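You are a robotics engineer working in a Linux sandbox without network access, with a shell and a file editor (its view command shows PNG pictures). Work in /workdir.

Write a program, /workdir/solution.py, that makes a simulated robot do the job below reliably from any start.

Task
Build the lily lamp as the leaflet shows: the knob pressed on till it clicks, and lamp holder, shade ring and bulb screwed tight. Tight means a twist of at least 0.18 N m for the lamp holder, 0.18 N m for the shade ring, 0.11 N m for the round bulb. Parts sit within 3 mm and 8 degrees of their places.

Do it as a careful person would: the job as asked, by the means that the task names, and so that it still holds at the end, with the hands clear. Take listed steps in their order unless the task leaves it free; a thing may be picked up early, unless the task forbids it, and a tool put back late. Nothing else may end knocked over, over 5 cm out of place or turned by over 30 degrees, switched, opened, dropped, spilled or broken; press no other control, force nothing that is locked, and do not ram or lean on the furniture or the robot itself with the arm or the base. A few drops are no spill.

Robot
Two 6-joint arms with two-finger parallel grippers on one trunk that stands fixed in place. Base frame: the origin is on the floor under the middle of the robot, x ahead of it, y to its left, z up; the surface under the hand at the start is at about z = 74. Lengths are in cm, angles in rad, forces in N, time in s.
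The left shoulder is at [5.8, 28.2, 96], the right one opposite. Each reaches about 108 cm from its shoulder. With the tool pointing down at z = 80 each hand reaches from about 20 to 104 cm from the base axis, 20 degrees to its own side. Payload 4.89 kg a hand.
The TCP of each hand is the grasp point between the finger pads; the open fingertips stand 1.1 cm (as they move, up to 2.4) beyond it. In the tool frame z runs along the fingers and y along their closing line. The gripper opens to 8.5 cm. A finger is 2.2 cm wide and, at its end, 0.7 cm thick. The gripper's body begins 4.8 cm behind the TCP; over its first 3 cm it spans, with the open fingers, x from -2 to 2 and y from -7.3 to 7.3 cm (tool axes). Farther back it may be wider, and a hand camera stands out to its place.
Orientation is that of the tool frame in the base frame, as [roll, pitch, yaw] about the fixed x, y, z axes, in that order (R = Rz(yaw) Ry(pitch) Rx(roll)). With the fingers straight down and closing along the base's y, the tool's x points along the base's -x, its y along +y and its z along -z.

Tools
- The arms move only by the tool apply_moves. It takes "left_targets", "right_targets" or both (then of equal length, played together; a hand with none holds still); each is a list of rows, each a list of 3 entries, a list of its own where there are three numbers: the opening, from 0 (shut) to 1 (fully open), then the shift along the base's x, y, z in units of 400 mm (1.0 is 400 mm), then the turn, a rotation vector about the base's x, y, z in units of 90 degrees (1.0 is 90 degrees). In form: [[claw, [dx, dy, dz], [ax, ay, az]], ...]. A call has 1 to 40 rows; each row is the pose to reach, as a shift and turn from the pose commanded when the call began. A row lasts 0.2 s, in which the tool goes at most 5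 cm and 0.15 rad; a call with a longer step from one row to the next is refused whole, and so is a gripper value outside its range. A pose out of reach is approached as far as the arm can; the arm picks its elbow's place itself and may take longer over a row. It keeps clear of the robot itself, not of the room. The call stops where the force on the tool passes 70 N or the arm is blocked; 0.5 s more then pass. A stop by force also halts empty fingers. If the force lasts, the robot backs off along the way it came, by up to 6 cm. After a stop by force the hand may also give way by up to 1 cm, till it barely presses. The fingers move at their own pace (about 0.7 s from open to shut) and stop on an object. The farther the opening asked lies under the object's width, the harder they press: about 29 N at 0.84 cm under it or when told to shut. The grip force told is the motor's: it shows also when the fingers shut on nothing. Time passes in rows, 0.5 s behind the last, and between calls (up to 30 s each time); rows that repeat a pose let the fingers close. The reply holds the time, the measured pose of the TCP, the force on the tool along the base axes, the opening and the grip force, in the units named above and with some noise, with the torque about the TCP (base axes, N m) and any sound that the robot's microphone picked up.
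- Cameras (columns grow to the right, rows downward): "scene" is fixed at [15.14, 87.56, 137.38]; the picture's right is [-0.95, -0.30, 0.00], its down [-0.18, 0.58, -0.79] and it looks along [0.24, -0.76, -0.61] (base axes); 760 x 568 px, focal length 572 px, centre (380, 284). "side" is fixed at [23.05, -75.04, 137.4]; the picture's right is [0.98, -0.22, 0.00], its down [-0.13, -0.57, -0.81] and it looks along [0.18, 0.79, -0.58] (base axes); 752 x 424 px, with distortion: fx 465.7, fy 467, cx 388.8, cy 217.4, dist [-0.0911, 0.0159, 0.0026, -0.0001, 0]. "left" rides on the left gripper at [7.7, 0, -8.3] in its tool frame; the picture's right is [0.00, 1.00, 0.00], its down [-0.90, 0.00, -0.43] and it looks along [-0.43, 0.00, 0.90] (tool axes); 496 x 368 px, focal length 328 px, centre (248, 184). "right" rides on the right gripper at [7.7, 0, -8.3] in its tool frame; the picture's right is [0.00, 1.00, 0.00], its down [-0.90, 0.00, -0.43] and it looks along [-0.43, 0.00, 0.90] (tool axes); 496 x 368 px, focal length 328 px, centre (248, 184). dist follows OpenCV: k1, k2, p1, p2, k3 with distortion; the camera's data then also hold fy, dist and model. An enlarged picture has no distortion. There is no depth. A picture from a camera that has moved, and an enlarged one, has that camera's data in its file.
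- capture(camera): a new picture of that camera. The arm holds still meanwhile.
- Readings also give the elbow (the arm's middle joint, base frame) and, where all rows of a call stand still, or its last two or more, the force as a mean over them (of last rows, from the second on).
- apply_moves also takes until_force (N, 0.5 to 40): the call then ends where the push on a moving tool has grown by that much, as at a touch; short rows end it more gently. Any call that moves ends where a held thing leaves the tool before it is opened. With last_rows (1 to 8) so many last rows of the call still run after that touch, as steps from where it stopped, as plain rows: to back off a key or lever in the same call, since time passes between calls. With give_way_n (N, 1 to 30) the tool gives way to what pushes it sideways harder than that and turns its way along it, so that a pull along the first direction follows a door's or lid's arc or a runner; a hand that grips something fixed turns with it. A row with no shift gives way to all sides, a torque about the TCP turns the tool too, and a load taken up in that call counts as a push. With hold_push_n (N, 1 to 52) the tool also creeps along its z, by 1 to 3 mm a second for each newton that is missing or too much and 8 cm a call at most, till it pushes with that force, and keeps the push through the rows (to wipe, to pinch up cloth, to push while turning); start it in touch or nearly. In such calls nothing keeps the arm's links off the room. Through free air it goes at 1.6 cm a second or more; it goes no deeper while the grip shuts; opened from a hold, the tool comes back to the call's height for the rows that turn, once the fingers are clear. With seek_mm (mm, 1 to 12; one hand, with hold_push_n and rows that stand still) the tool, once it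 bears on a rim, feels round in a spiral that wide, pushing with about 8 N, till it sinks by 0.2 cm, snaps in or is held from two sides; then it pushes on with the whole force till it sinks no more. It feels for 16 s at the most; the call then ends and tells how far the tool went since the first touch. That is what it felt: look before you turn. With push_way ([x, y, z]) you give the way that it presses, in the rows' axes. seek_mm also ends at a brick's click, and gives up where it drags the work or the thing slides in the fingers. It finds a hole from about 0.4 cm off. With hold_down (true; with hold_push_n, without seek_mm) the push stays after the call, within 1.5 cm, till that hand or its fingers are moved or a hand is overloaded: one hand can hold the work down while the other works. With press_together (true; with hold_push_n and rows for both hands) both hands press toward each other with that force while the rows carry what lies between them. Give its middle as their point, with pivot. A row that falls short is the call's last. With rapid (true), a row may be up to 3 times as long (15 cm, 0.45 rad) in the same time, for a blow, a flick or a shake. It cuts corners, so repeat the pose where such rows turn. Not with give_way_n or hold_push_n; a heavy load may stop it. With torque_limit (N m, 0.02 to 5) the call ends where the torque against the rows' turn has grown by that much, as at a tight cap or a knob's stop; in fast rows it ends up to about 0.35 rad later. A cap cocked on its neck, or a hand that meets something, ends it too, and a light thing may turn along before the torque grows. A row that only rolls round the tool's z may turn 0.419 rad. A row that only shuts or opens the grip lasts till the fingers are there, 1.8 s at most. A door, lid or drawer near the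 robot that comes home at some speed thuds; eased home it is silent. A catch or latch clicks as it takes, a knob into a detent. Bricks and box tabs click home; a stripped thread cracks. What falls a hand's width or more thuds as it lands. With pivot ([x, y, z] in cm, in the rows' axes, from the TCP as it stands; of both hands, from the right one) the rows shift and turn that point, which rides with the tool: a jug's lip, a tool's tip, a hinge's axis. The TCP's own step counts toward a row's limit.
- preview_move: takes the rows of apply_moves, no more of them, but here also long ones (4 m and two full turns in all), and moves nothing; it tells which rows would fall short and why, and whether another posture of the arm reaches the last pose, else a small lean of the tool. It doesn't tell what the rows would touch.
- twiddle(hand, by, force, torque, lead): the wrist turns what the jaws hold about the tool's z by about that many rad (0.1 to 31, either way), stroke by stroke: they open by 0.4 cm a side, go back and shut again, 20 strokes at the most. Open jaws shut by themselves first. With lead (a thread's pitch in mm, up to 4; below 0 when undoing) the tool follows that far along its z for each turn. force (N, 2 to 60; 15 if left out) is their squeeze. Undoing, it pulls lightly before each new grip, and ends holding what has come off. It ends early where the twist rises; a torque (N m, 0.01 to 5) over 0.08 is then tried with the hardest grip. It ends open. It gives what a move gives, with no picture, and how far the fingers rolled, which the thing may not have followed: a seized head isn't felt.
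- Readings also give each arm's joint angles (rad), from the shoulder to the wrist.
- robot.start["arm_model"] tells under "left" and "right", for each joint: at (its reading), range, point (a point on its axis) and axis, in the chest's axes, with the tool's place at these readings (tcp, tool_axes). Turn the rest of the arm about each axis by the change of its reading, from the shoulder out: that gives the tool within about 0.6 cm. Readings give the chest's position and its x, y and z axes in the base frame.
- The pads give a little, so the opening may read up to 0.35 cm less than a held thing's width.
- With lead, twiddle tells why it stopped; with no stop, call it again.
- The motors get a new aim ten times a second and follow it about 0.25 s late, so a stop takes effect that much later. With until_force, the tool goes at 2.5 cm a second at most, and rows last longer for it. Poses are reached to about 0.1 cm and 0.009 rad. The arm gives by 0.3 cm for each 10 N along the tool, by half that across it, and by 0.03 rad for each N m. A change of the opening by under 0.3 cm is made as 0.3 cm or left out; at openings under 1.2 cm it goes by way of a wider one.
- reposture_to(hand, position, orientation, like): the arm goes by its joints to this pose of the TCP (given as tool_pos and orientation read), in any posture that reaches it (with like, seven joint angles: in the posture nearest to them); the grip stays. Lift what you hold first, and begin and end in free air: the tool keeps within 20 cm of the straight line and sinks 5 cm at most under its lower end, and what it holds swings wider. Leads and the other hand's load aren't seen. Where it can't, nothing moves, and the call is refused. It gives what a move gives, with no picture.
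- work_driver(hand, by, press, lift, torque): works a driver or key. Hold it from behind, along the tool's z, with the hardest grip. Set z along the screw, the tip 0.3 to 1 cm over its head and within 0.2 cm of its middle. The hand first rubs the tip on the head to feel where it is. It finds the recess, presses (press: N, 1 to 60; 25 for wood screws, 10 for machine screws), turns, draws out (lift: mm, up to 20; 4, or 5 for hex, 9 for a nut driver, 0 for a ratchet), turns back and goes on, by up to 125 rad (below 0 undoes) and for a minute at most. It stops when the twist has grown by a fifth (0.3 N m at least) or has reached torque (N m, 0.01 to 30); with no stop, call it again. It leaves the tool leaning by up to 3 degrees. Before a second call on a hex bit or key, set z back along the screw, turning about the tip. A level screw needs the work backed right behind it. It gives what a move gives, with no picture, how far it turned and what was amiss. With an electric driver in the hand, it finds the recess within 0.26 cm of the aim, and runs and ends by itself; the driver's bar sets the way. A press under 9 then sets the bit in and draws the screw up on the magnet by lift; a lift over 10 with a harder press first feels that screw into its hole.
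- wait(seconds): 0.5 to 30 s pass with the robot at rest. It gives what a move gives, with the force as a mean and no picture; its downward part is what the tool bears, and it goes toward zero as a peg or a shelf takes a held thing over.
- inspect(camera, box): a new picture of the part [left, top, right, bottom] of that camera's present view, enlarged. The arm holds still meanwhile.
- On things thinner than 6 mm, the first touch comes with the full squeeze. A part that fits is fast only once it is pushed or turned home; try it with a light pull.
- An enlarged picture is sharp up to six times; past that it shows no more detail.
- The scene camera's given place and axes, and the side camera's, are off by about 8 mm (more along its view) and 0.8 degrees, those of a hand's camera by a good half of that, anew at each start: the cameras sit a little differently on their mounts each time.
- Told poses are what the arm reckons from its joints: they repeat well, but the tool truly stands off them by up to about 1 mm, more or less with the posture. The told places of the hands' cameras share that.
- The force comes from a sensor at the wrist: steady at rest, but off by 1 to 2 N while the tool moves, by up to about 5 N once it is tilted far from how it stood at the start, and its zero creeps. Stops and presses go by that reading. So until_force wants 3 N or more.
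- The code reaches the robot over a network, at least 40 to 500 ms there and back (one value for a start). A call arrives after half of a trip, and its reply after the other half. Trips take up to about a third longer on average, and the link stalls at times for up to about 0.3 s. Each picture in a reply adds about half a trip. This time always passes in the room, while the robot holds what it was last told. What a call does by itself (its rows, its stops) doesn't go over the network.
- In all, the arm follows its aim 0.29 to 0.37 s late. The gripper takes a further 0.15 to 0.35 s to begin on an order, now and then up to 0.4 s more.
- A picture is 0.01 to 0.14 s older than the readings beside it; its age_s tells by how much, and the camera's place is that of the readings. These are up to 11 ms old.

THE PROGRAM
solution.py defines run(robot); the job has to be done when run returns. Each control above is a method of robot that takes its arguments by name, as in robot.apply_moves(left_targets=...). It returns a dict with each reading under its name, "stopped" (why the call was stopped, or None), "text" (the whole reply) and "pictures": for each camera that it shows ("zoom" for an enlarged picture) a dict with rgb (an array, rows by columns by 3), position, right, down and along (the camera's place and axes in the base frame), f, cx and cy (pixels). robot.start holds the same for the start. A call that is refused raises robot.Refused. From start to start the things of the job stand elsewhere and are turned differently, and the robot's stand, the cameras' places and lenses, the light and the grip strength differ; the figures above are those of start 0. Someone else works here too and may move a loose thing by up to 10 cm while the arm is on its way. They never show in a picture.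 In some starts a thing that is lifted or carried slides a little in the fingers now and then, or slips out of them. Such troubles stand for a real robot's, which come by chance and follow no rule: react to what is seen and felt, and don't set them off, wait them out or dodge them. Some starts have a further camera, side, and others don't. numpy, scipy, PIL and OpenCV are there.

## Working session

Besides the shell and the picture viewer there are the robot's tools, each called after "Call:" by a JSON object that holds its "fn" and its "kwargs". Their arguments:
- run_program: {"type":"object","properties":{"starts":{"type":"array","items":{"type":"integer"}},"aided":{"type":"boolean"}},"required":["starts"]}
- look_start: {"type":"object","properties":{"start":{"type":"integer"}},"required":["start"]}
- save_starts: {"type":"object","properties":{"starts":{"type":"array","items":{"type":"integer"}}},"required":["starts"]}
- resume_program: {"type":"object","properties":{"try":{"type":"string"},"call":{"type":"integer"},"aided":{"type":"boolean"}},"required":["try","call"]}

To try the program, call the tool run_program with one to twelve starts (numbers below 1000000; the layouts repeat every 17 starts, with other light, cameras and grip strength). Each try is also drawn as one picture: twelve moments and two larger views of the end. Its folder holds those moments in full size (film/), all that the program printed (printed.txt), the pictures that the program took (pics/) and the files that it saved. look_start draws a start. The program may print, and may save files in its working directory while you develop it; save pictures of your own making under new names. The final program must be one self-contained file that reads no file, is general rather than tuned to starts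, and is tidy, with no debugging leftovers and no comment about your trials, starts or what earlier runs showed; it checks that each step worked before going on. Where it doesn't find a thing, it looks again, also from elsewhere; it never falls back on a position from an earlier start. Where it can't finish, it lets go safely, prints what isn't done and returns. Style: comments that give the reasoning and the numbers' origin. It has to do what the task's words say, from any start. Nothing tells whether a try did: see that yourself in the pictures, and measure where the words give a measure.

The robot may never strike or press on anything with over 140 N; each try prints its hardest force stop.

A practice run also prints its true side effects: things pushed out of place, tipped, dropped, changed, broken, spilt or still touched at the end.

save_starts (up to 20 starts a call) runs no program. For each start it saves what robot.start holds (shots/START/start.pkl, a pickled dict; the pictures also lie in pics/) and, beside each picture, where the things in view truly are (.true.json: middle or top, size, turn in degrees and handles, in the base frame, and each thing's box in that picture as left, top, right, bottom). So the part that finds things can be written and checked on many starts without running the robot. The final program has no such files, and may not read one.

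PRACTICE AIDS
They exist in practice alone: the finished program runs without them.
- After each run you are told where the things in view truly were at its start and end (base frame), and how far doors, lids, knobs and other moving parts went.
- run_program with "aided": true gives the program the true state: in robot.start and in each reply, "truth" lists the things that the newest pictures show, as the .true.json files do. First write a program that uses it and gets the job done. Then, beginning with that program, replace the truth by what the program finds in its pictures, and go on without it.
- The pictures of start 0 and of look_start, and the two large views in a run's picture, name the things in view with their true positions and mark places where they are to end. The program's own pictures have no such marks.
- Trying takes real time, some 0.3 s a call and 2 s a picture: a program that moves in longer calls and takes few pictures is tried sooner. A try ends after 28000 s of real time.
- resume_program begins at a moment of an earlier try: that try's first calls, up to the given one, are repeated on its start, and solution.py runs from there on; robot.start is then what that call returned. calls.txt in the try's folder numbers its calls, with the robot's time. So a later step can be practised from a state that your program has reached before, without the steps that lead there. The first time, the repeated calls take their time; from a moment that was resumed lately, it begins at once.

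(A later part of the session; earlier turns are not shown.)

Call:
{"fn": "run_program", "kwargs": {"starts": [100,101,102,103,104,105,106,107], "aided": true}}

```text
start 100: the program ran to its end; ended at 2269 s after 868 calls; force stops 0; side effects: none; picture: runs/038_start100/film.png
truly, at the start (base frame, cm): lamp foot middle [44.0, 10.0, 82.4], turned -90.0 degrees; stem sleeve middle [33.6, 19.8, 76.3], turned -162.0 degrees; stem leaf middle [27.2, 49.8, 76.2], turned 45.0 degrees; stem sleeve middle [24.0, 7.3, 76.3], turned 154.0 degrees; stem leaf middle [28.2, 33.2, 76.2], turned 127.0 degrees; stem sleeve middle [30.7, 8.3, 76.3], turned 11.0 degrees; green star calyx middle [51.5, 23.0, 75.5], turned -90.0 degrees; large petal whorl middle [46.0, 41.5, 76.8], turned -90.0 degrees; medium petal whorl middle [48.0, -8.5, 77.1], turned -90.0 degrees; small petal whorl middle [44.1, -26.9, 77.3], turned -172.0 degrees; lamp holder middle [25.9, 13.2, 77.3], turned 171.0 degrees; shade ring middle [22.6, -17.6, 75.2], turned 76.0 degrees; round bulb middle [28.9, -23.9, 76.5], turned -120.0 degrees; dimmer knob middle [35.7, -5.1, 75.7], turned -14.0 degrees; lily lamp leaflet middle [72.2, 8.0, 87.3], turned -99.0 degrees; lamp work board middle [41.0, 10.0, 75.2], turned -90.0 degrees
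truly, at the end (base frame, cm): lamp foot middle [44.1, 10.0, 82.4], turned -91.0 degrees; stem sleeve middle [44.1, 10.0, 78.5], turned -177.0 degrees; stem leaf middle [45.5, 6.2, 85.2], turned -70.0 degrees; stem sleeve middle [44.0, 10.1, 86.5], turned 135.0 degrees; stem leaf middle [42.7, 13.8, 81.2], turned 110.0 degrees; stem sleeve middle [44.1, 10.0, 82.5], turned 23.0 degrees; green star calyx middle [44.1, 9.5, 88.5], turned -91.0 degrees; large petal whorl middle [44.0, 10.0, 91.5], turned -151.0 degrees; medium petal whorl middle [44.0, 10.1, 93.1], turned -60.0 degrees; small petal whorl middle [44.0, 10.0, 94.5], turned -151.0 degrees; lamp holder middle [44.1, 10.0, 91.5], turned -72.0 degrees; shade ring middle [44.1, 10.0, 93.9], turned -62.0 degrees; round bulb middle [44.1, 10.0, 95.7], turned 100.0 degrees; dimmer knob middle [41.4, 6.7, 77.9], turned -16.0 degrees; white lead middle [51.7, -59.5, 74.3]; red lead middle [51.7, -44.5, 74.3]
Step 1: the right arm didn't get through: stopped in row 7 (right hand): the held thing left the tool; the commanded pose is now the measured one.
Step 1: the knob doesn't sit right.
Step 3: the leaf doesn't sit right.
The lamp is built.

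start 101: the program ran to its end; ended at 1877 s after 700 calls; force stops 0; side effects: none; picture: runs/038_start101/film.png
truly, at the start (base frame, cm): lamp foot middle [48.8, 4.9, 82.4], turned -90.0 degrees; stem sleeve middle [46.9, 23.3, 76.3], turned 63.0 degrees; stem leaf middle [30.5, 37.5, 76.2], turned -70.0 degrees; stem sleeve middle [40.4, 16.2, 76.3], turned 17.0 degrees; stem leaf middle [29.2, 26.1, 76.2], turned -166.0 degrees; stem sleeve middle [39.4, -4.7, 76.3], turned 29.0 degrees; green star calyx middle [56.2, 17.9, 75.5], turned -90.0 degrees; large petal whorl middle [50.6, 36.4, 76.8], turned -90.0 degrees; medium petal whorl middle [52.8, -13.6, 77.1], turned -90.0 degrees; small petal whorl middle [50.0, -34.2, 77.3], turned -81.0 degrees; lamp holder middle [33.8, -3.3, 77.3], turned 169.0 degrees; shade ring middle [31.5, -28.8, 75.5], turned 43.0 degrees; round bulb middle [27.5, 10.4, 76.1], turned -158.0 degrees; dimmer knob middle [36.7, 3.8, 75.7], turned 144.0 degrees; lily lamp leaflet middle [75.6, -0.2, 87.3], turned -93.0 degrees; lamp work board middle [45.8, 4.9, 75.2], turned -90.0 degrees
truly, at the end (base frame, cm): lamp foot middle [48.9, 4.8, 82.4], turned -91.0 degrees; stem sleeve middle [48.9, 4.8, 86.5], turned 48.0 degrees; stem leaf middle [50.2, 1.0, 85.2], turned -71.0 degrees; stem sleeve middle [48.9, 4.8, 78.5], turned -1.0 degrees; stem leaf middle [47.6, 8.7, 81.2], turned 108.0 degrees; stem sleeve middle [48.9, 4.9, 82.5], turned 28.0 degrees; green star calyx middle [48.8, 4.3, 88.5], turned -92.0 degrees; large petal whorl middle [48.9, 4.8, 91.5], turned -151.0 degrees; medium petal whorl middle [48.9, 4.8, 93.1], turned -61.0 degrees; small petal whorl middle [48.9, 4.8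, 94.5], turned -31.0 degrees; lamp holder middle [48.9, 4.8, 91.5], turned -81.0 degrees; shade ring middle [48.9, 4.8, 93.9], turned 163.0 degrees; round bulb middle [48.9, 4.8, 95.7], turned 22.0 degrees; dimmer knob middle [46.2, 1.5, 77.9], turned 142.0 degrees; white lead middle [56.7, -64.5, 74.3]; red lead middle [56.7, -49.5, 74.3]
Step 3: the leaf doesn't sit right.
The lamp is built.

start 102: the program ran to its end; ended at 2007 s after 797 calls; force stops 0; side effects: none; picture: runs/038_start102/film.png
truly, at the start (base frame, cm): lamp foot middle [49.0, 10.0, 82.4], turned -90.0 degrees; stem sleeve middle [39.7, -8.2, 76.3], turned 4.0 degrees; stem leaf middle [29.8, 48.4, 75.8], turned 34.0 degrees; stem sleeve middle [25.6, 24.0, 75.1], turned -88.0 degrees; stem leaf middle [26.6, 34.1, 75.3], turned 100.0 degrees; stem sleeve middle [39.1, 46.0, 76.3], turned 179.0 degrees; green star calyx middle [56.5, 23.0, 75.5], turned -90.0 degrees; large petal whorl middle [51.0, 41.5, 76.8], turned -90.0 degrees; medium petal whorl middle [53.0, -8.5, 77.1], turned -90.0 degrees; small petal whorl middle [39.0, -30.3, 77.3], turned -69.0 degrees; lamp holder middle [45.7, 24.8, 77.3], turned -119.0 degrees; shade ring middle [28.8, 7.5, 75.5], turned 46.0 degrees; round bulb middle [29.5, -15.6, 76.5], turned -137.0 degrees; dimmer knob middle [38.6, 20.7, 75.7], turned 51.0 degrees; red plug middle [67.6, -40.9, 74.7], turned -90.0 degrees; red lead middle [56.7, -44.5, 74.3]
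truly, at the end (base frame, cm): lamp foot middle [48.9, 10.2, 82.4], turned -90.0 degrees; stem sleeve middle [48.9, 10.2, 78.5], turned 4.0 degrees; stem leaf middle [47.5, 14.0, 81.2], turned 110.0 degrees; stem sleeve middle [48.9, 10.2, 86.5], turned 114.0 degrees; stem leaf middle [50.2, 6.3, 85.2], turned -71.0 degrees; stem sleeve middle [48.9, 10.1, 82.5], turned 148.0 degrees; green star calyx middle [48.8, 9.6, 88.5], turned -91.0 degrees; large petal whorl middle [48.8, 10.2, 91.5], turned -153.0 degrees; medium petal whorl middle [48.8, 10.1, 93.1], turned -64.0 degrees; small petal whorl middle [48.9, 10.1, 94.5], turned -34.0 degrees; lamp holder middle [48.9, 10.2, 91.5], turned -81.0 degrees; shade ring middle [48.9, 10.2, 93.9], turned -27.0 degrees; round bulb middle [48.9, 10.2, 95.7], turned 145.0 degrees; dimmer knob middle [46.3, 6.8, 78.0], turned 26.0 degrees; white lead middle [56.7, -59.5, 74.3]; red lead middle [56.7, -44.5, 74.3]
Step 1: the knob doesn't sit right.
Step 5: the leaf doesn't sit right.
The lamp is built.

start 103: the program ran to its end; ended at 1755 s after 607 calls; force stops 0; side effects: none; picture: runs/038_start103/film.png
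truly, at the start (base frame, cm): lamp foot middle [74.0, 5.0, 82.4], turned -90.0 degrees; stem sleeve middle [63.8, 31.9, 76.3], turned 55.0 degrees; stem leaf middle [58.1, 49.7, 74.8], turned 6.0 degrees; stem sleeve middle [50.6, 33.7, 75.1], turned 87.0 degrees; stem leaf middle [57.2, 25.4, 76.2], turned 167.0 degrees; stem sleeve middle [54.5, 14.5, 76.3], turned 77.0 degrees; green star calyx middle [81.5, 18.0, 75.5], turned -90.0 degrees; large petal whorl middle [76.0, 36.5, 76.8], turned -90.0 degrees; medium petal whorl middle [77.1, -12.2, 77.1], turned 87.0 degrees; small petal whorl middle [60.1, -33.2, 77.3], turned -77.0 degrees; lamp holder middle [62.6, 9.8, 77.3], turned -178.0 degrees; shade ring middle [59.9, 16.9, 75.5], turned 167.0 degrees; round bulb middle [63.5, -24.6, 76.5], turned 10.0 degrees; dimmer knob middle [56.3, 6.1, 75.7], turned 14.0 degrees; lamp work board middle [71.0, 5.0, 75.2], turned -90.0 degrees
truly, at the end (base frame, cm): lamp foot middle [74.0, 5.0, 82.4], turned -91.0 degrees; stem sleeve middle [74.0, 4.9, 82.5], turned 19.0 degrees; stem leaf middle [75.4, 1.1, 85.2], turned -70.0 degrees; stem sleeve middle [74.0, 5.0, 86.5], turned 0.0 degrees; stem leaf middle [72.7, 8.8, 81.2], turned 109.0 degrees; stem sleeve middle [74.0, 4.9, 78.5], turned 73.0 degrees; green star calyx middle [74.0, 4.5, 88.5], turned -90.0 degrees; large petal whorl middle [74.0, 4.9, 91.5], turned -91.0 degrees; medium petal whorl middle [74.0, 5.0, 93.1], turned 59.0 degrees; small petal whorl middle [74.1, 5.0, 94.5], turned -31.0 degrees; lamp holder middle [74.0, 5.0, 91.5], turned -120.0 degrees; shade ring middle [74.0, 5.0, 93.9], turned -154.0 degrees; round bulb middle [74.0, 5.0, 95.7], turned 156.0 degrees; dimmer knob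 middle [71.3, 1.6, 77.9], turned 12.0 degrees
The lamp is built.

start 104: the program ran to its end; ended at 1758 s after 636 calls; force stops 0; side effects: none; picture: runs/038_start104/film.png
truly, at the start (base frame, cm): lamp foot middle [44.0, 5.0, 82.4], turned -90.0 degrees; stem sleeve middle [23.7, 3.6, 76.3], turned -156.0 degrees; stem leaf middle [24.7, 48.2, 76.2], turned 89.0 degrees; stem sleeve middle [32.5, 25.4, 76.3], turned 71.0 degrees; stem leaf middle [31.2, 33.9, 76.2], turned -77.0 degrees; stem sleeve middle [20.8, 25.5, 75.1], turned -89.0 degrees; green star calyx middle [51.5, 18.0, 75.5], turned -90.0 degrees; large petal whorl middle [46.0, 36.5, 76.8], turned -90.0 degrees; medium petal whorl middle [46.2, -12.4, 77.1], turned -90.0 degrees; small petal whorl middle [36.1, -34.9, 77.3], turned -112.0 degrees; lamp holder middle [32.8, 13.1, 77.3], turned -106.0 degrees; shade ring middle [33.4, 3.2, 75.5], turned 125.0 degrees; round bulb middle [33.8, -7.5, 76.5], turned -24.0 degrees; dimmer knob middle [33.7, -16.0, 75.7], turned -25.0 degrees; lily lamp leaflet middle [71.1, 1.0, 87.3], turned -92.0 degrees; red plug middle [62.6, -45.9, 74.7], turned -90.0 degrees
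truly, at the end (base frame, cm): lamp foot middle [44.0, 5.0, 82.4], turned -93.0 degrees; stem sleeve middle [44.0, 5.0, 82.5], turned -145.0 degrees; stem leaf middle [45.2, 1.1, 85.2], turned -72.0 degrees; stem sleeve middle [44.1, 4.9, 78.5], turned 37.0 degrees; stem leaf middle [42.8, 8.8, 81.2], turned 107.0 degrees; stem sleeve middle [44.0, 5.0, 86.5], turned 98.0 degrees; green star calyx middle [44.0, 4.4, 88.5], turned -93.0 degrees; large petal whorl middle [44.0, 4.9, 91.6], turned -148.0 degrees; medium petal whorl middle [44.1, 4.9, 93.1], turned -62.0 degrees; small petal whorl middle [44.1, 4.9, 94.5], turned -92.0 degrees; lamp holder middle [44.0, 5.0, 91.5], turned 2.0 degrees; shade ring middle [44.0, 5.0, 93.9], turned -72.0 degrees; round bulb middle [44.0, 5.0, 95.7], turned -112.0 degrees; dimmer knob middle [41.2, 1.7, 77.9], turned -91.0 degrees; white lead middle [51.7, -64.5, 74.3]; red lead middle [51.7, -49.5, 74.3]
The lamp is built.

start 105: the program ran to its end; ended at 1685 s after 629 calls; force stops 0; side effects: none; picture: runs/038_start105/film.png
truly, at the start (base frame, cm): lamp foot middle [49.0, 10.0, 82.4], turned -90.0 degrees; stem sleeve middle [32.7, 14.6, 76.3], turned 13.0 degrees; stem leaf middle [33.9, 48.6, 76.2], turned -97.0 degrees; stem sleeve middle [39.6, 17.5, 76.3], turned 164.0 degrees; stem leaf middle [32.5, 34.4, 76.2], turned -90.0 degrees; stem sleeve middle [32.5, -6.8, 76.3], turned 171.0 degrees; green star calyx middle [56.5, 23.0, 75.5], turned -90.0 degrees; large petal whorl middle [51.0, 41.5, 76.8], turned -90.0 degrees; medium petal whorl middle [53.0, -8.5, 77.1], turned -90.0 degrees; small petal whorl middle [46.6, -28.1, 77.3], turned 50.0 degrees; lamp holder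 middle [36.2, -0.5, 77.3], turned 117.0 degrees; shade ring middle [27.3, 6.1, 75.2], turned 48.0 degrees; round bulb middle [28.4, -25.6, 76.2], turned -166.0 degrees; dimmer knob middle [27.3, 30.9, 74.8], turned -30.0 degrees; lily lamp leaflet middle [78.0, 14.4, 87.3], turned -99.0 degrees; lamp work board middle [46.0, 10.0, 75.2], turned -90.0 degrees
truly, at the end (base frame, cm): lamp foot middle [49.1, 10.0, 82.4], turned -91.0 degrees; stem sleeve middle [49.1, 10.0, 82.5], turned 10.0 degrees; stem leaf middle [50.4, 6.1, 85.2], turned -71.0 degrees; stem sleeve middle [49.1, 10.0, 86.5], turned 143.0 degrees; stem leaf middle [47.7, 13.8, 81.2], turned 109.0 degrees; stem sleeve middle [49.1, 10.0, 78.5], turned 168.0 degrees; green star calyx middle [49.1, 9.5, 88.5], turned -91.0 degrees; large petal whorl middle [49.1, 10.0, 91.5], turned -151.0 degrees; medium petal whorl middle [49.0, 10.0, 93.1], turned -121.0 degrees; small petal whorl middle [49.1, 10.0, 94.5], turned 89.0 degrees; lamp holder middle [49.1, 10.0, 91.5], turned -126.0 degrees; shade ring middle [49.1, 10.0, 93.9], turned -130.0 degrees; round bulb middle [49.1, 10.0, 95.7], turned 10.0 degrees; dimmer knob middle [46.4, 6.6, 77.9], turned -105.0 degrees; white lead middle [56.7, -59.5, 74.3]; red lead middle [56.7, -44.5, 74.3]
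Step 10: the fingers didn't get the medium whorl.
The lamp is built.

start 106: the program ran to its end; ended at 1786 s after 685 calls; force stops 0; side effects: none; picture: runs/038_start106/film.png
truly, at the start (base frame, cm): lamp foot middle [53.4, 10.6, 82.4], turned -89.0 degrees; stem sleeve middle [46.7, 21.1, 76.3], turned 15.0 degrees; stem leaf middle [39.6, 49.8, 76.2], turned 127.0 degrees; stem sleeve middle [41.4, 40.8, 76.3], turned -165.0 degrees; stem leaf middle [39.4, 30.6, 76.2], turned -14.0 degrees; stem sleeve middle [30.9, 19.9, 75.1], turned 103.0 degrees; green star calyx middle [60.7, 23.7, 75.5], turned -89.0 degrees; large petal whorl middle [55.0, 42.1, 76.8], turned -89.0 degrees; medium petal whorl middle [56.0, -11.2, 77.1], turned 39.0 degrees; small petal whorl middle [42.2, -31.4, 77.3], turned 177.0 degrees; lamp holder middle [34.0, 13.2, 77.3], turned -53.0 degrees; shade ring middle [36.0, -20.6, 75.5], turned 167.0 degrees; round bulb middle [35.5, -5.3, 76.5], turned -81.0 degrees; dimmer knob middle [41.3, 23.3, 75.7], turned 125.0 degrees; lily lamp leaflet middle [82.8, 16.0, 87.3], turned -89.0 degrees; lamp work board middle [50.4, 10.6, 75.2], turned -89.0 degrees
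truly, at the end (base frame, cm): lamp foot middle [53.4, 10.6, 82.4], turned -90.0 degrees; stem sleeve middle [53.3, 10.6, 78.5], turned -3.0 degrees; stem leaf middle [54.8, 6.9, 85.2], turned -69.0 degrees; stem sleeve middle [53.4, 10.6, 82.5], turned 176.0 degrees; stem leaf middle [52.0, 14.4, 81.2], turned 110.0 degrees; stem sleeve middle [53.3, 10.6, 86.5], turned -92.0 degrees; green star calyx middle [53.4, 10.1, 88.5], turned -90.0 degrees; large petal whorl middle [53.4, 10.6, 91.6], turned -148.0 degrees; medium petal whorl middle [53.4, 10.5, 93.1], turned 61.0 degrees; small petal whorl middle [53.3, 10.5, 94.5], turned -149.0 degrees; lamp holder middle [53.4, 10.6, 91.5], turned 66.0 degrees; shade ring middle [53.4, 10.6, 93.9], turned -80.0 degrees; round bulb middle [53.4, 10.6, 95.7], turned 45.0 degrees; dimmer knob middle [50.8, 7.2, 77.9], turned 113.0 degrees; white lead middle [61.7, -59.5, 74.3]; red lead middle [61.7, -44.5, 74.3]
Step 3: the fingers didn't get the leaf.
The lamp is built.

start 107: the program ran to its end; ended at 1825 s after 678 calls; force stops 0; side effects: none; picture: runs/038_start107/film.png
truly, at the start (base frame, cm): lamp foot middle [43.8, 0.3, 82.4], turned -90.0 degrees; stem sleeve middle [34.1, -0.8, 76.3], turned 170.0 degrees; stem leaf middle [22.0, 45.0, 74.8], turned 93.0 degrees; stem sleeve middle [25.9, -1.5, 76.3], turned -85.0 degrees; stem leaf middle [25.4, 18.5, 76.2], turned 58.0 degrees; stem sleeve middle [34.2, 42.5, 76.3], turned -168.0 degrees; green star calyx middle [51.4, 13.3, 75.5], turned -90.0 degrees; large petal whorl middle [45.9, 31.8, 76.8], turned -90.0 degrees; medium petal whorl middle [47.8, -18.2, 77.1], turned -90.0 degrees; small petal whorl middle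 [47.7, -36.6, 77.3], turned -161.0 degrees; lamp holder middle [24.1, -11.4, 77.3], turned -41.0 degrees; shade ring middle [32.3, 9.1, 75.5], turned 80.0 degrees; round bulb middle [25.6, 8.0, 76.5], turned 50.0 degrees; lily lamp leaflet middle [71.9, 2.7, 87.3], turned -95.0 degrees; red plug middle [62.6, -50.9, 74.7], turned -90.0 degrees; red lead middle [51.7, -54.5, 74.3]
truly, at the end (base frame, cm): lamp foot middle [43.9, 0.3, 82.4], turned -91.0 degrees; stem sleeve middle [43.9, 0.3, 86.5], turned 132.0 degrees; stem leaf middle [45.2, -3.4, 85.2], turned -71.0 degrees; stem sleeve middle [43.9, 0.4, 82.5], turned -86.0 degrees; stem leaf middle [42.7, 4.2, 81.2], turned 109.0 degrees; stem sleeve middle [43.9, 0.4, 78.5], turned 127.0 degrees; green star calyx middle [44.0, -0.2, 88.5], turned -92.0 degrees; large petal whorl middle [44.0, 0.4, 91.5], turned -153.0 degrees; medium petal whorl middle [44.0, 0.3, 93.1], turned -62.0 degrees; small petal whorl middle [44.0, 0.3, 94.5], turned -92.0 degrees; lamp holder middle [43.9, 0.3, 91.5], turned 94.0 degrees; shade ring middle [43.9, 0.3, 93.9], turned -30.0 degrees; round bulb middle [43.9, 0.3, 95.7], turned -176.0 degrees; dimmer knob middle [41.3, -3.0, 77.9], turned -110.0 degrees; red lead middle [51.7, -54.5, 74.3]; white lead middle [51.7, -69.5, 74.3]
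Step 13: the bulb has moved too far in the fingers.
The lamp is built.
```

```bash
cd /workdir; python dev/summ.py 038 | cut -c1-220
```

```text
# 038_start100 layout 15  868 2269.1 EN seeks 0 aside 2 press 0 ramps ['0.39/20', '0.32/9', '0.20/6']
     122  323.7   stopped stopped in row 7 (right hand): the held thing left the tool; the commanded pose is now the measured one
     122  323.7   FOLLOW the right arm didn't get through: stopped in row 7 (right hand): the held thing left the tool; the commanded pose is now the measured one [34.03 -5.0
     122  323.7 PRINT Step 1: the right arm didn't get through: stopped in row 7 (right hand): the held thing left the tool; the commanded pose is now the measured one.
     230  609.2 PRINT Step 1: the knob doesn't sit right.
     349  929.0 PRINT Step 3: the leaf doesn't sit right.
    foot -91.0 calyx 0 whorls 0 1 0 z [77.9, 91.5, 93.9, 95.7]
# 038_start101 layout 16  700 1876.4 EN seeks 1 aside 1 press 1 ramps ['0.38/24', '0.30/8', '0.18/6']
     194  535.0 PRINT Step 3: the leaf doesn't sit right.
    foot -91.0 calyx -1 whorls 0 0 0 z [77.9, 91.5, 93.9, 95.7]
# 038_start102 layout 0  797 2007.0 EN seeks 2 aside 2 press 0 ramps ['0.26/25', '0.30/17', '0.18/6']
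     134  343.2   heard pop
     139  354.5 PRINT Step 1: the knob doesn't sit right.
     317  843.0 PRINT Step 5: the leaf doesn't sit right.
    foot -90.0 calyx -1 whorls -3 -4 -4 z [78.0, 91.5, 93.9, 95.7]
# 038_start103 layout 1  607 1754.2 EN seeks 0 aside 2 press 1 ramps ['0.33/16', '0.23/7', '0.17/3']
    foot -91.0 calyx 1 whorls 0 0 0 z [77.9, 91.5, 93.9, 95.7]
# 038_start104 layout 2  636 1757.4 EN seeks 0 aside 3 press 0 ramps ['0.40/21', '0.33/7', '0.26/4']
    foot -93.0 calyx 0 whorls 5 1 1 z [77.9, 91.5, 93.9, 95.7]
# 038_start105 layout 3  629 1684.4 EN seeks 0 aside 0 press 1 ramps ['0.31/26', '0.25/7', '0.14/5']
     422 1135.2 PRINT Step 10: the fingers didn't get the medium whorl.
    foot -91.0 calyx 0 whorls 0 0 0 z [77.9, 91.5, 93.9, 95.7]
# 038_start106 layout 4  685 1786.0 EN seeks 2 aside 2 press 1 ramps ['0.37/18', '0.29/12', '0.16/4']
     171  451.5 PRINT Step 3: the fingers didn't get the leaf.
    foot -90.0 calyx 0 whorls 2 1 1 z [77.9, 91.5, 93.9, 95.7]
# 038_start107 layout 5  678 1824.5 EN seeks 0 aside 3 press 1 ramps ['0.36/24', '0.25/11', '0.18/10']
     575 1546.6 PRINT Step 13: the bulb has moved too far in the fingers.
    foot -91.0 calyx -1 whorls -2 -1 -1 z [77.9, 91.5, 93.9, 95.7]
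```

```bash
cd /workdir; cat dev/summ.py; awk '$1>=100 && $1<=175' runs/038_start102/log.txt | cut -c1-240 | head -90
```

```text
# python dev/summ.py 021 : one block per run
import sys,glob,re,pickle,numpy as np
for run in sorted(glob.glob(f'/workdir/runs/{sys.argv[1]}_*'),key=lambda r:int(r.split('start')[-1])):
    try: L=open(run+'/log.txt').read().split('\n')
    except OSError: print(run,open(run+'/printed.txt').read()); continue
    n=int(run.split('start')[-1]); print('#',run.split('/')[-1],'layout',n%17,L[-2][:14],'seeks',sum(' seek ' in l for l in L),'aside',sum('move_aside' in l for l in L),'press',sum('== press' in l for l in L),
      'ramps',[ '%.2f/%d'%(np.mean([float(x) for x in m.split()[-3:]]),len(m.split())) for m in re.findall(r'ramp \[([^\]]*)\]','\n'.join(L)) if m.strip()])
    for l in L:
        if 'PRINT' in l and 'is built' not in l or 'Error' in l or 'Traceback' in l or ('heard' in l and 'snap' not in l) or ('stopped' in l and 'sank' not in l): print('   ',l[:170])
    d=pickle.load(open(run+'/dbg.pkl','rb')); seen={}
    for s in d['shots']:
        for t in s['truth']: seen[t['name']]=t
    if 'lamp foot' in seen:
        f=seen['lamp foot']['yaw']; w=lambda n,p,o:round((seen[n]['yaw']-f-o+p/2)%p-p/2) if n in seen else None
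        print('    foot',f,'calyx',w('green star calyx',72,0),'whorls',w('large petal whorl',60,0),w('medium petal whorl',60,30),w('small petal whorl',60,0),'z',[seen[n]['centre'][2] for n in('dimmer knob','lamp holder','shade ring','round bulb') if n in seen])
 100  254.0 examine bulb [ 29.55 -15.62  76.83] -> [ 29.48 -15.65  76.54] tilt 71 err [-0.02 -0.05  0.04] tilt 71/71
 104  264.2 examine small whorl [ 38.95 -30.31  77.18] -> [ 38.95 -30.29  77.18] tilt 0 err [-0.05  0.01  0.  ] tilt 0/0 yawerr -0.2
 104  264.2 stock 13 + 0
 104  264.2 == mount 0 knob
 117  296.1 calib left [-0.18 -0.18  0.24] [0.13 0.36 0.21] err [ 0.04 -0.02  0.  ] tilt 0/0 yawerr -0.0
 117  296.1   take knob left [38.62 20.7  75.7 ] lean 10 10 cost 0.75
 120  304.5     fit take worth 0.74 shift [ 0.01 -0.02  0.  ] turn [0.   0.   0.12]
 120  304.5     colour 1.00
 123  316.1   took gap 2.16
 128  329.2     fit_load worth 0.74
 128  329.2   load moved [ 0.24 -0.01 -0.31] [ 0.77  1.55 -4.07] old err [ 0.03 -0.05 -0.01] tilt 0/0 new err [0.21 0.01 0.34] tilt 2/0
 129  329.2     fit_lamp n 178 worth 0.77
 129  329.2   aim moved [ 0.01 -0.03] 0.00 err [ 0.05 -0.05  0.  ] tilt 0/0 yawerr -0.0
 131  334.4     feel False [-2.82  3.5   0.4 ] bottom [-2.58 -3.37  3.68] F [-0.2 -0.2 -1. ] 
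 132  336.2     feel True [-1.18  3.5   0.1 ] bottom [-2.53 -3.37  3.44] F [0.7 0.  0.2] 
 133  341.7   heard snap
 133  341.7     feel True [-3.44 25.    0.1 ] bottom [-2.5  -3.37  2.26] F [ 1.6 -0.1  0.3] 
 134  343.2   heard pop
 139  354.5     fit find_threaded worth 0.74 shift [-0.03  0.07  0.34] turn [-0.79 -0.24 -3.  ]
 139  354.5     colour 0.95
 139  354.5   threaded err [0.01 0.02 0.24] tilt 1/0
 139  354.5 PRINT Step 1: the knob doesn't sit right.
 139  354.5 == take_stock
 157  395.1     fit_lamp n 431 worth 0.70
 157  395.1   sight left moved [-0.02  0.  ] 0.00 err [ 0.03 -0.05  0.  ] tilt 0/0 yawerr -0.0
 157  395.1     fit find_threaded worth 0.75 shift [-0.01 -0.04  0.17] turn [-0.94 -0.25  0.76]
 157  395.1     colour 0.96
 157  395.1   threaded err [ 0.02 -0.08  0.06] tilt 1/0
 161  412.8 examine leaf [30.16 48.47 77.06] -> [29.77 48.45 75.7 ] tilt 5 err [-0.02  0.05 -0.05] tilt 5/5 yawerr -0.4
 165  422.8 examine sleeve [39.11 46.   76.28] -> [39.12 46.03 76.29] tilt 0 err [ 0.02  0.03 -0.01] tilt 0/0
 169  429.7 examine large whorl [51.02 41.46 76.68] -> [51.06 41.52 76.7 ] tilt 0 err [0.06 0.02 0.  ] tilt 0/0 yawerr -0.0
 173  438.9 examine leaf [27.02 34.03 76.16] -> [26.63 34.08 75.25] tilt 0 err [0.03 0.   0.  ] tilt 0/0 yawerr -0.1
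```

```bash
cd /workdir; cat dev/debug.py
```

```text
# ======================= DEV ONLY =======================
import pickle, time, traceback, os, sys
np.set_printoptions(precision=2, suppress=True, linewidth=200)
KN={'stem sleeve':SLEEVE,'stem leaf':LEAF,'green star calyx':CALYX,'large petal whorl':LARGE,'medium petal whorl':MEDIUM,'small petal whorl':SMALL,'lamp holder':HOLDER,'shade ring':RING,'round bulb':BULB,'dimmer knob':KNOB,'lamp foot':FOOT}
KINDS={k.name:k for k in list(KN.values())+[STAND,PEG]}
class DBG: n=0; t=0; truth={}; last=[]; shots=[]; states={}; f=None; job=None; tag=''; events=[]
def log(*a):
    if DBG.f is None: DBG.f=open('log.txt','w')
    print('%4d %6.1f'%(DBG.n,DBG.t),*[('%.2f'%x if isinstance(x,(float,np.floating)) else x) for x in a],file=DBG.f,flush=True)
_print=print
def print(*a,**k):
    if 'file' not in k: log('PRINT',*a)
    _print(*a,**k)
def box_mid(th):
    k=th.kind
    return carry(th.pose,[{LEAF:4.05,CALYX:0.52}.get(k,0),0,{LEAF:1.3,LARGE:1.9,MEDIUM:2.2,SMALL:2.4,FOOT:7.5}.get(k,k.shape.middle[2] if k is not CALYX else 0.6)])
def vs(th,truth=None):
    c=[t for t in (DBG.last if truth is None else truth) if KN.get(t['name']) is th.kind]
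    if not c: return 'no truth'
    t=min(c,key=lambda t:norm(box_mid(th)-t['centre'])); k=th.kind
    if k is CALYX: th=min([Thing(k,T) for T in alike(k,th.pose)],key=lambda o:norm(box_mid(o)-t['centre']))
    return 'err %s tilt %.0f/%d'%(box_mid(th)-t['centre'],tilt_of(th.pose)/DEG,t['tilt'])+(' yawerr %.1f'%(wrap(yaw_of(th.pose)-t['yaw']*DEG,k.period)/DEG) if k.period else '')
_call=Link.call
def call(self,name,**a):
    try: r=_call(self,name,**a)
    finally: DBG.n+=1
    DBG.t=r.get('t',DBG.t)
    if r.get('truth'): DBG.last=r['truth']
    m=__import__('re').search(r'arm so far: (\d+) N',r.get('text',''))
    if m and m.group(1)!=getattr(DBG,'hit',None): DBG.hit=m.group(1); log('  Error ARM HIT',m.group(0))
    if r.get('heard'): log('  heard',r['heard'])
    if r.get('stopped') and 'grew' not in r['stopped'] and 'as much as was asked' not in r['stopped']: log('  stopped',r['stopped'])
    return r
Link.call=call
def wrapm(cls,name,after=None,before=None):
    f=getattr(cls,name)
    def g(*a,**k):
        old=DBG.tag
        if name not in('look','feel','play','turn_about'): DBG.tag=name
        pre=before(*a,**k) if before else None
        try: r=f(*a,**k)
        finally: DBG.tag=old
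        if after: after(r,pre,*a,**k)
        return r
    setattr(cls,name,g)
def flat(things): return [(t.kind.name,t.pose) for t in things]
def state():
    b=DBG.job.bench
    return dict(board=b.board,foot=b.foot,mounted=flat(b.mounted),loose=flat(b.loose),sighted=b.sighted_by and b.sighted_by.side,
                cams={h.side:dict(vars(h.camera)) for h in b.hands},loads={h.side:h.load and flat([h.load])[0] for h in b.hands},opening={h.side:h.opening for h in b.hands},taken=DBG.job.taken and flat([DBG.job.taken]))
def restore(job,s):
    b=job.bench; b.board,b.foot=s['board'],s['foot']; un=lambda l:[Thing(KINDS[n],T) for n,T in l]
    b.mounted,b.loose=un(s['mounted']),un(s['loose']); job.taken=un(s['taken'])[0] if isinstance(s['taken'],list) else None
    for h in b.hands:
        vars(h.camera).update(s['cams'][h.side]); h.load=s['loads'][h.side] and un([s['loads'][h.side]])[0]; h.opening=s['opening'][h.side]
        if h.side==s['sighted']: b.sighted_by=h
def after_look(v,pre,hand,*a,**k):
    DBG.shots.append(dict(n=DBG.n,tag=DBG.tag,side=hand.side,tool=v.tool,gap=v.gap,f=v.focal,c=v.centre+0.5,truth=DBG.last,state=state(),poses={h.side:(h.pose,h.gap) for h in DBG.job.bench.hands}))
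wrapm(Hand,'look',after_look)
def mark(label):
    DBG.states[DBG.n]=state(); log('==',label)
wrapm(Bench,'find_workplace',lambda r,p,b:log('board',b.board[:2,3],yaw_of(b.board)/DEG,'foot',b.foot[:2,3]))
wrapm(Bench,'calibrate_camera',lambda r,p,b,h:log('calib',h.side,(inverse(NOMINAL_MOUNT)@h.camera.mount)[:3,3],rotvec(inverse(NOMINAL_MOUNT)@h.camera.mount)/DEG,vs(b.lamp[0])))
wrapm(Bench,'examine',lambda r,p,b,g,*a:log('examine',g.kind.name,g.middle,'->',r and r.middle,r and 'tilt %.0f'%(tilt_of(r.pose)/DEG),r and vs(r)))
wrapm(Bench,'take_stock',lambda r,p,b,*a:log('stock',len(b.loose),'+',len(b.mounted)),lambda b,*a:mark('take_stock'))
wrapm(Bench,'survey'); wrapm(Builder,'step_back',None,lambda j:mark('step_back'))
wrapm(Bench,'sight_lamp',lambda r,p,b,h,*a:log('  sight',h.side,'moved',b.foot[:2,3]-p[:2,3],wrap(yaw_of(b.foot)-yaw_of(p))/DEG,vs(b.lamp[0])),lambda b,h,*a:b.foot)
wrapm(Bench,'lamp_views'); wrapm(Bench,'side_view')
wrapm(Bench,'find_threaded',lambda r,*a:log('  threaded',r and vs(r)))
wrapm(Builder,'put_down',None,lambda j,h:mark('put_down'))
wrapm(Builder,'press',lambda r,p,j,h,s:log('  pressed',j.link.clicked),lambda j,h,s:mark('press'))
wrapm(Builder,'screw',None,lambda j,h,s:mark('screw'))
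wrapm(Builder,'mount',None,lambda j,s:mark('mount %d %s'%(len(j.bench.mounted),s.kind.name)))
def lean(T): return '%.0f'%(lean_of(T)/DEG)
wrapm(Builder,'take',lambda r,p,j,pl:log('  took gap',pl.arm.gap),lambda j,p:log('  take',p.thing.kind.name,p.arm.side,p.thing.middle,'lean',lean(p.pick),lean(p.goal@inverse(p.thing.pose)@p.pick),'cost',p.cost))
wrapm(Builder,'move_aside',None,lambda j,p:log('  move_aside',p.goal[:3,3],'tilt',tilt_of(p.goal)/DEG))
def after_load(r,old,j,h):
    c=grip_centre(old.kind); log('  load moved',carry(h.load.pose,c)-carry(old.pose,c),rotvec(h.load.pose@inverse(old.pose))/DEG,'old',vs(Thing(old.kind,h.pose@old.pose)),'new',vs(h.held(h.pose)))
wrapm(Builder,'measure_load',after_load,lambda j,h:h.load)
wrapm(Builder,'aim_at_lamp',lambda r,p,j,h,s:log('  aim moved',j.bench.foot[:2,3]-p[:2,3],wrap(yaw_of(j.bench.foot)-yaw_of(p))/DEG,vs(j.bench.lamp[0])),lambda j,h,s:j.bench.foot)
def felt(r,p,h,*a,**k):
    log('    feel' if len(a)>1 else '    seek',r,np.array(a),'bottom',(h.held(h.pose).pose if h.load else h.pose)[:3,3]-DBG.job.bench.foot[:3,3],'F',h.read('contact_force'),'' if len(a)>1 else h.link.readings['text'].split('chest axes')[-1].split('\n',1)[-1][:300].replace('\n',' | '))
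wrapm(Arm,'feel',felt); wrapm(Arm,'seek',felt)
def turned_log(r,p,h,c,angle,*a,**k):
    if abs(angle)>0.1: log('    turn',bool(r),'roll',h.roll,'z',p-BOARD_LEVEL,h.pose[2,3]-BOARD_LEVEL,'F',h.read('contact_force'),'M',h.read('moment'),'gap',h.gap)
    else: DBG.events.append(float(h.read('moment')[2]))
wrapm(Builder,'turn_about',turned_log,lambda h,*a,**k:h.pose[2,3]); Builder.turn_about=staticmethod(Builder.turn_about)
def after_screw(*a): log('    ramp',np.array(DBG.events)); DBG.events=[]
wrapm(Builder,'tighten',after_screw)
wrapm(Builder,'confirm',lambda r,p,j,h,s:log('  confirm seen',vs(r),'SEAT',vs(Thing(s.kind,j.bench.foot@s.seat))))
_fit_thing=fit_thing
def fit_thing(thing,views,*a,**k):
    r=_fit_thing(thing,views,*a,**k)
    if DBG.tag in('take','measure_load','find_threaded','step_back'): log('    fit',DBG.tag,'worth',r[1],'shift',r[0].middle-thing.middle,'turn',rotvec(r[0].pose@inverse(thing.pose))/DEG)
    return r
_fit_load=fit_load
def fit_load(*a,**k):
    r=_fit_load(*a,**k); log('    fit_load worth',r[1]); return r
_fit_lamp=fit_lamp
def fit_lamp(*a,**k):
    r=_fit_lamp(*a,**k); log('    fit_lamp n',len(r[1]),'worth',r[1].mean() if len(r[1]) else 0.); return r
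_colour_share=colour_share
def colour_share(*a,**k):
    r=_colour_share(*a,**k); log('    colour',float(r)); return r
_follow=Arm.follow
def follow(self,path):
    try: _follow(self,path)
    except Setback as e: log('  FOLLOW',e,path[-1][:3,3],self.pose[:3,3],self.link.readings['text'].split('chest axes')[-1][-300:].replace('\n',' | ')); raise
Arm.follow=follow
_init=Builder.__init__
def init(self,robot): _init(self,robot); DBG.job=self
Builder.__init__=init
_run=run
def run(robot):
    try:
        if 'RESUME' in globals():
            d=pickle.loads(RESUME[0]); DBG.n=RESUME[1]
            job=Builder(robot); restore(job,d); resumed(job)
        else: _run(robot)
    except Exception: log(traceback.format_exc()); _print(traceback.format_exc()[-300:])
    finally:
        log('END',np.array(DBG.events)); pickle.dump(dict(shots=DBG.shots,states=DBG.states),open('dbg.pkl','wb'))
def resumed(job):
    ready=job.get_ready
    def skip(): job.get_ready=ready
    job.get_ready=skip; job.build()
```

```bash
cd /workdir; awk '$1>=200 && $1<=235' runs/038_start102/log.txt | cut -c1-240 | head -40; grep -n "^ *13[2-5]" runs/038_start102/calls.txt | cut -c1-600; grep -h "heard" runs/*/log.txt | awk '{$1="";$2="";print}' | sort | uniq -c; grep -l "heard pop" runs/*/log.txt; ls runs/038_start102
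```

```text
 202  509.9 examine bulb [ 29.17 -15.65  75.64] -> [ 29.47 -15.63  76.49] tilt 71 err [-0.03 -0.03 -0.01] tilt 71/71
 206  520.3 examine small whorl [ 38.96 -30.3   77.17] -> [ 38.98 -30.29  77.18] tilt 0 err [-0.02  0.01  0.  ] tilt 0/0 yawerr -0.2
 206  520.3 stock 13 + 0
 206  520.3 == mount 0 knob
 211  532.8     fit find_threaded worth 0.75 shift [-0.    0.02  0.24] turn [-0.88 -0.17  1.01]
 211  532.8     colour 0.96
 211  532.8   threaded err [ 0.02 -0.03  0.14] tilt 1/0
 211  532.8   confirm seen err [ 0.02 -0.03  0.14] tilt 1/0 SEAT err [ 0.03 -0.04 -0.1 ] tilt 0/0
 211  532.8 == mount 1 sleeve
 216  551.1     fit_lamp n 771 worth 0.69
 216  551.1   sight right moved [-0.1   0.05] 0.00 err [-0.07  0.    0.  ] tilt 0/0 yawerr -0.0
 216  551.1   take sleeve right [39.67 -8.22 76.29] lean 30 30 cost 1.69
 219  560.4     fit take worth 0.86 shift [-0.   -0.02  0.  ] turn [-0.    0.    0.12]
 219  560.4     colour 0.57
 222  571.7   took gap 2.21
 227  584.7     fit_load worth 0.86
 227  584.7   load moved [0.   0.01 0.  ] [-0.27 -0.03  0.42] old err [ 0.   -0.04 -0.02] tilt 0/0 new err [ 0.   -0.05 -0.02] tilt 0/0
 228  584.7     fit_lamp n 111 worth 0.83
 228  584.7   aim moved [ 0.07 -0.05] 0.00 err [-0.   -0.05  0.  ] tilt 0/0 yawerr -0.0
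 230  589.0     feel False [-2.52  3.5   0.4 ] bottom [-0.03  0.07 15.47] F [ 0.9  0.9 -0.2] 
 231  592.6     feel False [-1.2  3.5  0.1] bottom [-0.01  0.06 14.24] F [ 0.9  1.1 -0.2] 
 232  599.4     feel False [-11.54  10.     0.4 ] bottom [0.01 0.04 2.76] F [ 0.7  1.4 -0.7] 
 233  601.8     feel True [-1.26  4.    0.1 ] bottom [-0.01  0.03  2.21] F [1.3 0.9 0.4] 
132:132 336.2 s apply_moves
133:133 341.7 s apply_moves
134:134 343.2 s apply_moves
135:135 344.9 s apply_moves
      4   heard pop
     86   heard snap
     10   heard thud
      1   heard thud, thud
runs/017_start18/log.txt
runs/017_start24/log.txt
runs/038_start102/log.txt
calls.txt
dbg.pkl
film
film.png
log.txt
pics
printed.txt
solution.py
```

```bash
cd /workdir; grep -B6 -A8 "heard pop" runs/017_start18/log.txt | cut -c1-220 | head -60; echo ------; grep -B6 -A8 "heard pop" runs/017_start24/log.txt | cut -c1-220 | head -40
```

```text
 106  290.9     fit_lamp n 177 worth 0.75
 106  290.9   aim moved [ 0.02 -0.03] 0.00 err [0.02 0.02 0.  ] tilt 0/0 yawerr 0.3
 108  301.1   heard snap
 108  301.1     feel False (25, 0.1) bottom [-2.58 -3.38  1.9 ] F [-3.4  5.1 22.7]
 108  301.1 PRINT Setback: the knob met nothing where it should sit.
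 108  301.1 == put_back
 109  305.0   heard pop
 109  305.0 PRINT Setback: the left arm didn't get through: out of reach.
 109  305.0 == put_back
 113  321.1 == take_stock
 131  375.1 examine leaf [58.24 49.57 75.7 ] -> [58.12 49.72 74.71] tilt 35 err [ 0.04  0.05 -0.05] tilt 35/35 yawerr 4.4
 135  384.2 examine large whorl [76.05 36.54 76.67] -> [76.01 36.56 76.7 ] tilt 0 err [0.01 0.06 0.  ] tilt 0/0 yawerr 0.2
 139  393.3 examine sleeve [50.69 33.74 75.39] -> [50.56 33.75 75.09] tilt 90 err [-0.04  0.05 -0.01] tilt 90/90
 143  401.6 examine sleeve [63.84 31.92 76.27] -> [63.81 31.95 76.29] tilt 0 err [ 0.01  0.05 -0.01] tilt 0/0
 147  409.6 examine leaf [57.19 25.43 76.12] -> [57.19 25.43 76.15] tilt 0 err [-0.03  0.04  0.  ] tilt 0/0 yawerr 0.2
--
 190  518.1     fit_lamp n 176 worth 0.72
 190  518.1   aim moved [-0.15 -0.01] -0.29 err [-0.03  0.01  0.  ] tilt 0/0 yawerr -0.0
 192  528.1   heard snap
 192  528.1     feel False (25, 0.1) bottom [-2.58 -3.37  1.9 ] F [-6.6  4.2 22.1]
 192  528.1 PRINT Setback: the knob met nothing where it should sit.
 192  528.1 == put_back
 193  532.0   heard pop
 193  532.0 Traceback (most recent call last):
  File "solution.py", line 1893, in run
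    else: _run(robot)
          ~~~~^^^^^^^
  File "solution.py", line 1785, in run
    Builder(robot).build()
    ~~~~~~~~~~~~~~~~~~~~^^
  File "solution.py", line 1779, in build
------
 107  281.6     fit_lamp n 131 worth 0.74
 107  281.6   aim moved [-0.01 -0.03] 0.27 err [-0.07 -0.04  0.  ] tilt 0/0 yawerr 0.1
 109  291.3   heard snap
 109  291.3     feel False (25, 0.1) bottom [-2.46 -3.42  1.85] F [-3.5 -2.5 23.6]
 109  291.3 PRINT Setback: the knob met nothing where it should sit.
 109  291.3 == put_back
 110  294.8   heard pop
 110  294.8 PRINT Setback: the right arm didn't get through: out of reach.
 110  294.8 == put_back
 114  310.3 == take_stock
 133  369.1 examine leaf [33.06 49.08 75.25] -> [33.37 49.1  76.15] tilt 0 err [-0.02  0.02  0.  ] tilt 0/0 yawerr 0.4
 137  378.5 examine sleeve [41.89 42.48 76.27] -> [41.91 42.49 76.29] tilt 0 err [ 0.01 -0.01 -0.01] tilt 0/0
 141  385.9 examine large whorl [54.59 37.89 76.67] -> [54.6  37.91 76.7 ] tilt 0 err [0.   0.01 0.  ] tilt 0/0 yawerr 0.2
 145  394.2 examine sleeve [41.72 35.45 76.27] -> [41.72 35.48 76.29] tilt 0 err [ 0.02 -0.02 -0.01] tilt 0/0
 149  402.8 examine leaf [36.22 30.52 76.12] -> [36.22 30.56 76.15] tilt 0 err [ 0.02  0.04 -0.  ] tilt 0/0 yawerr 0.3
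```

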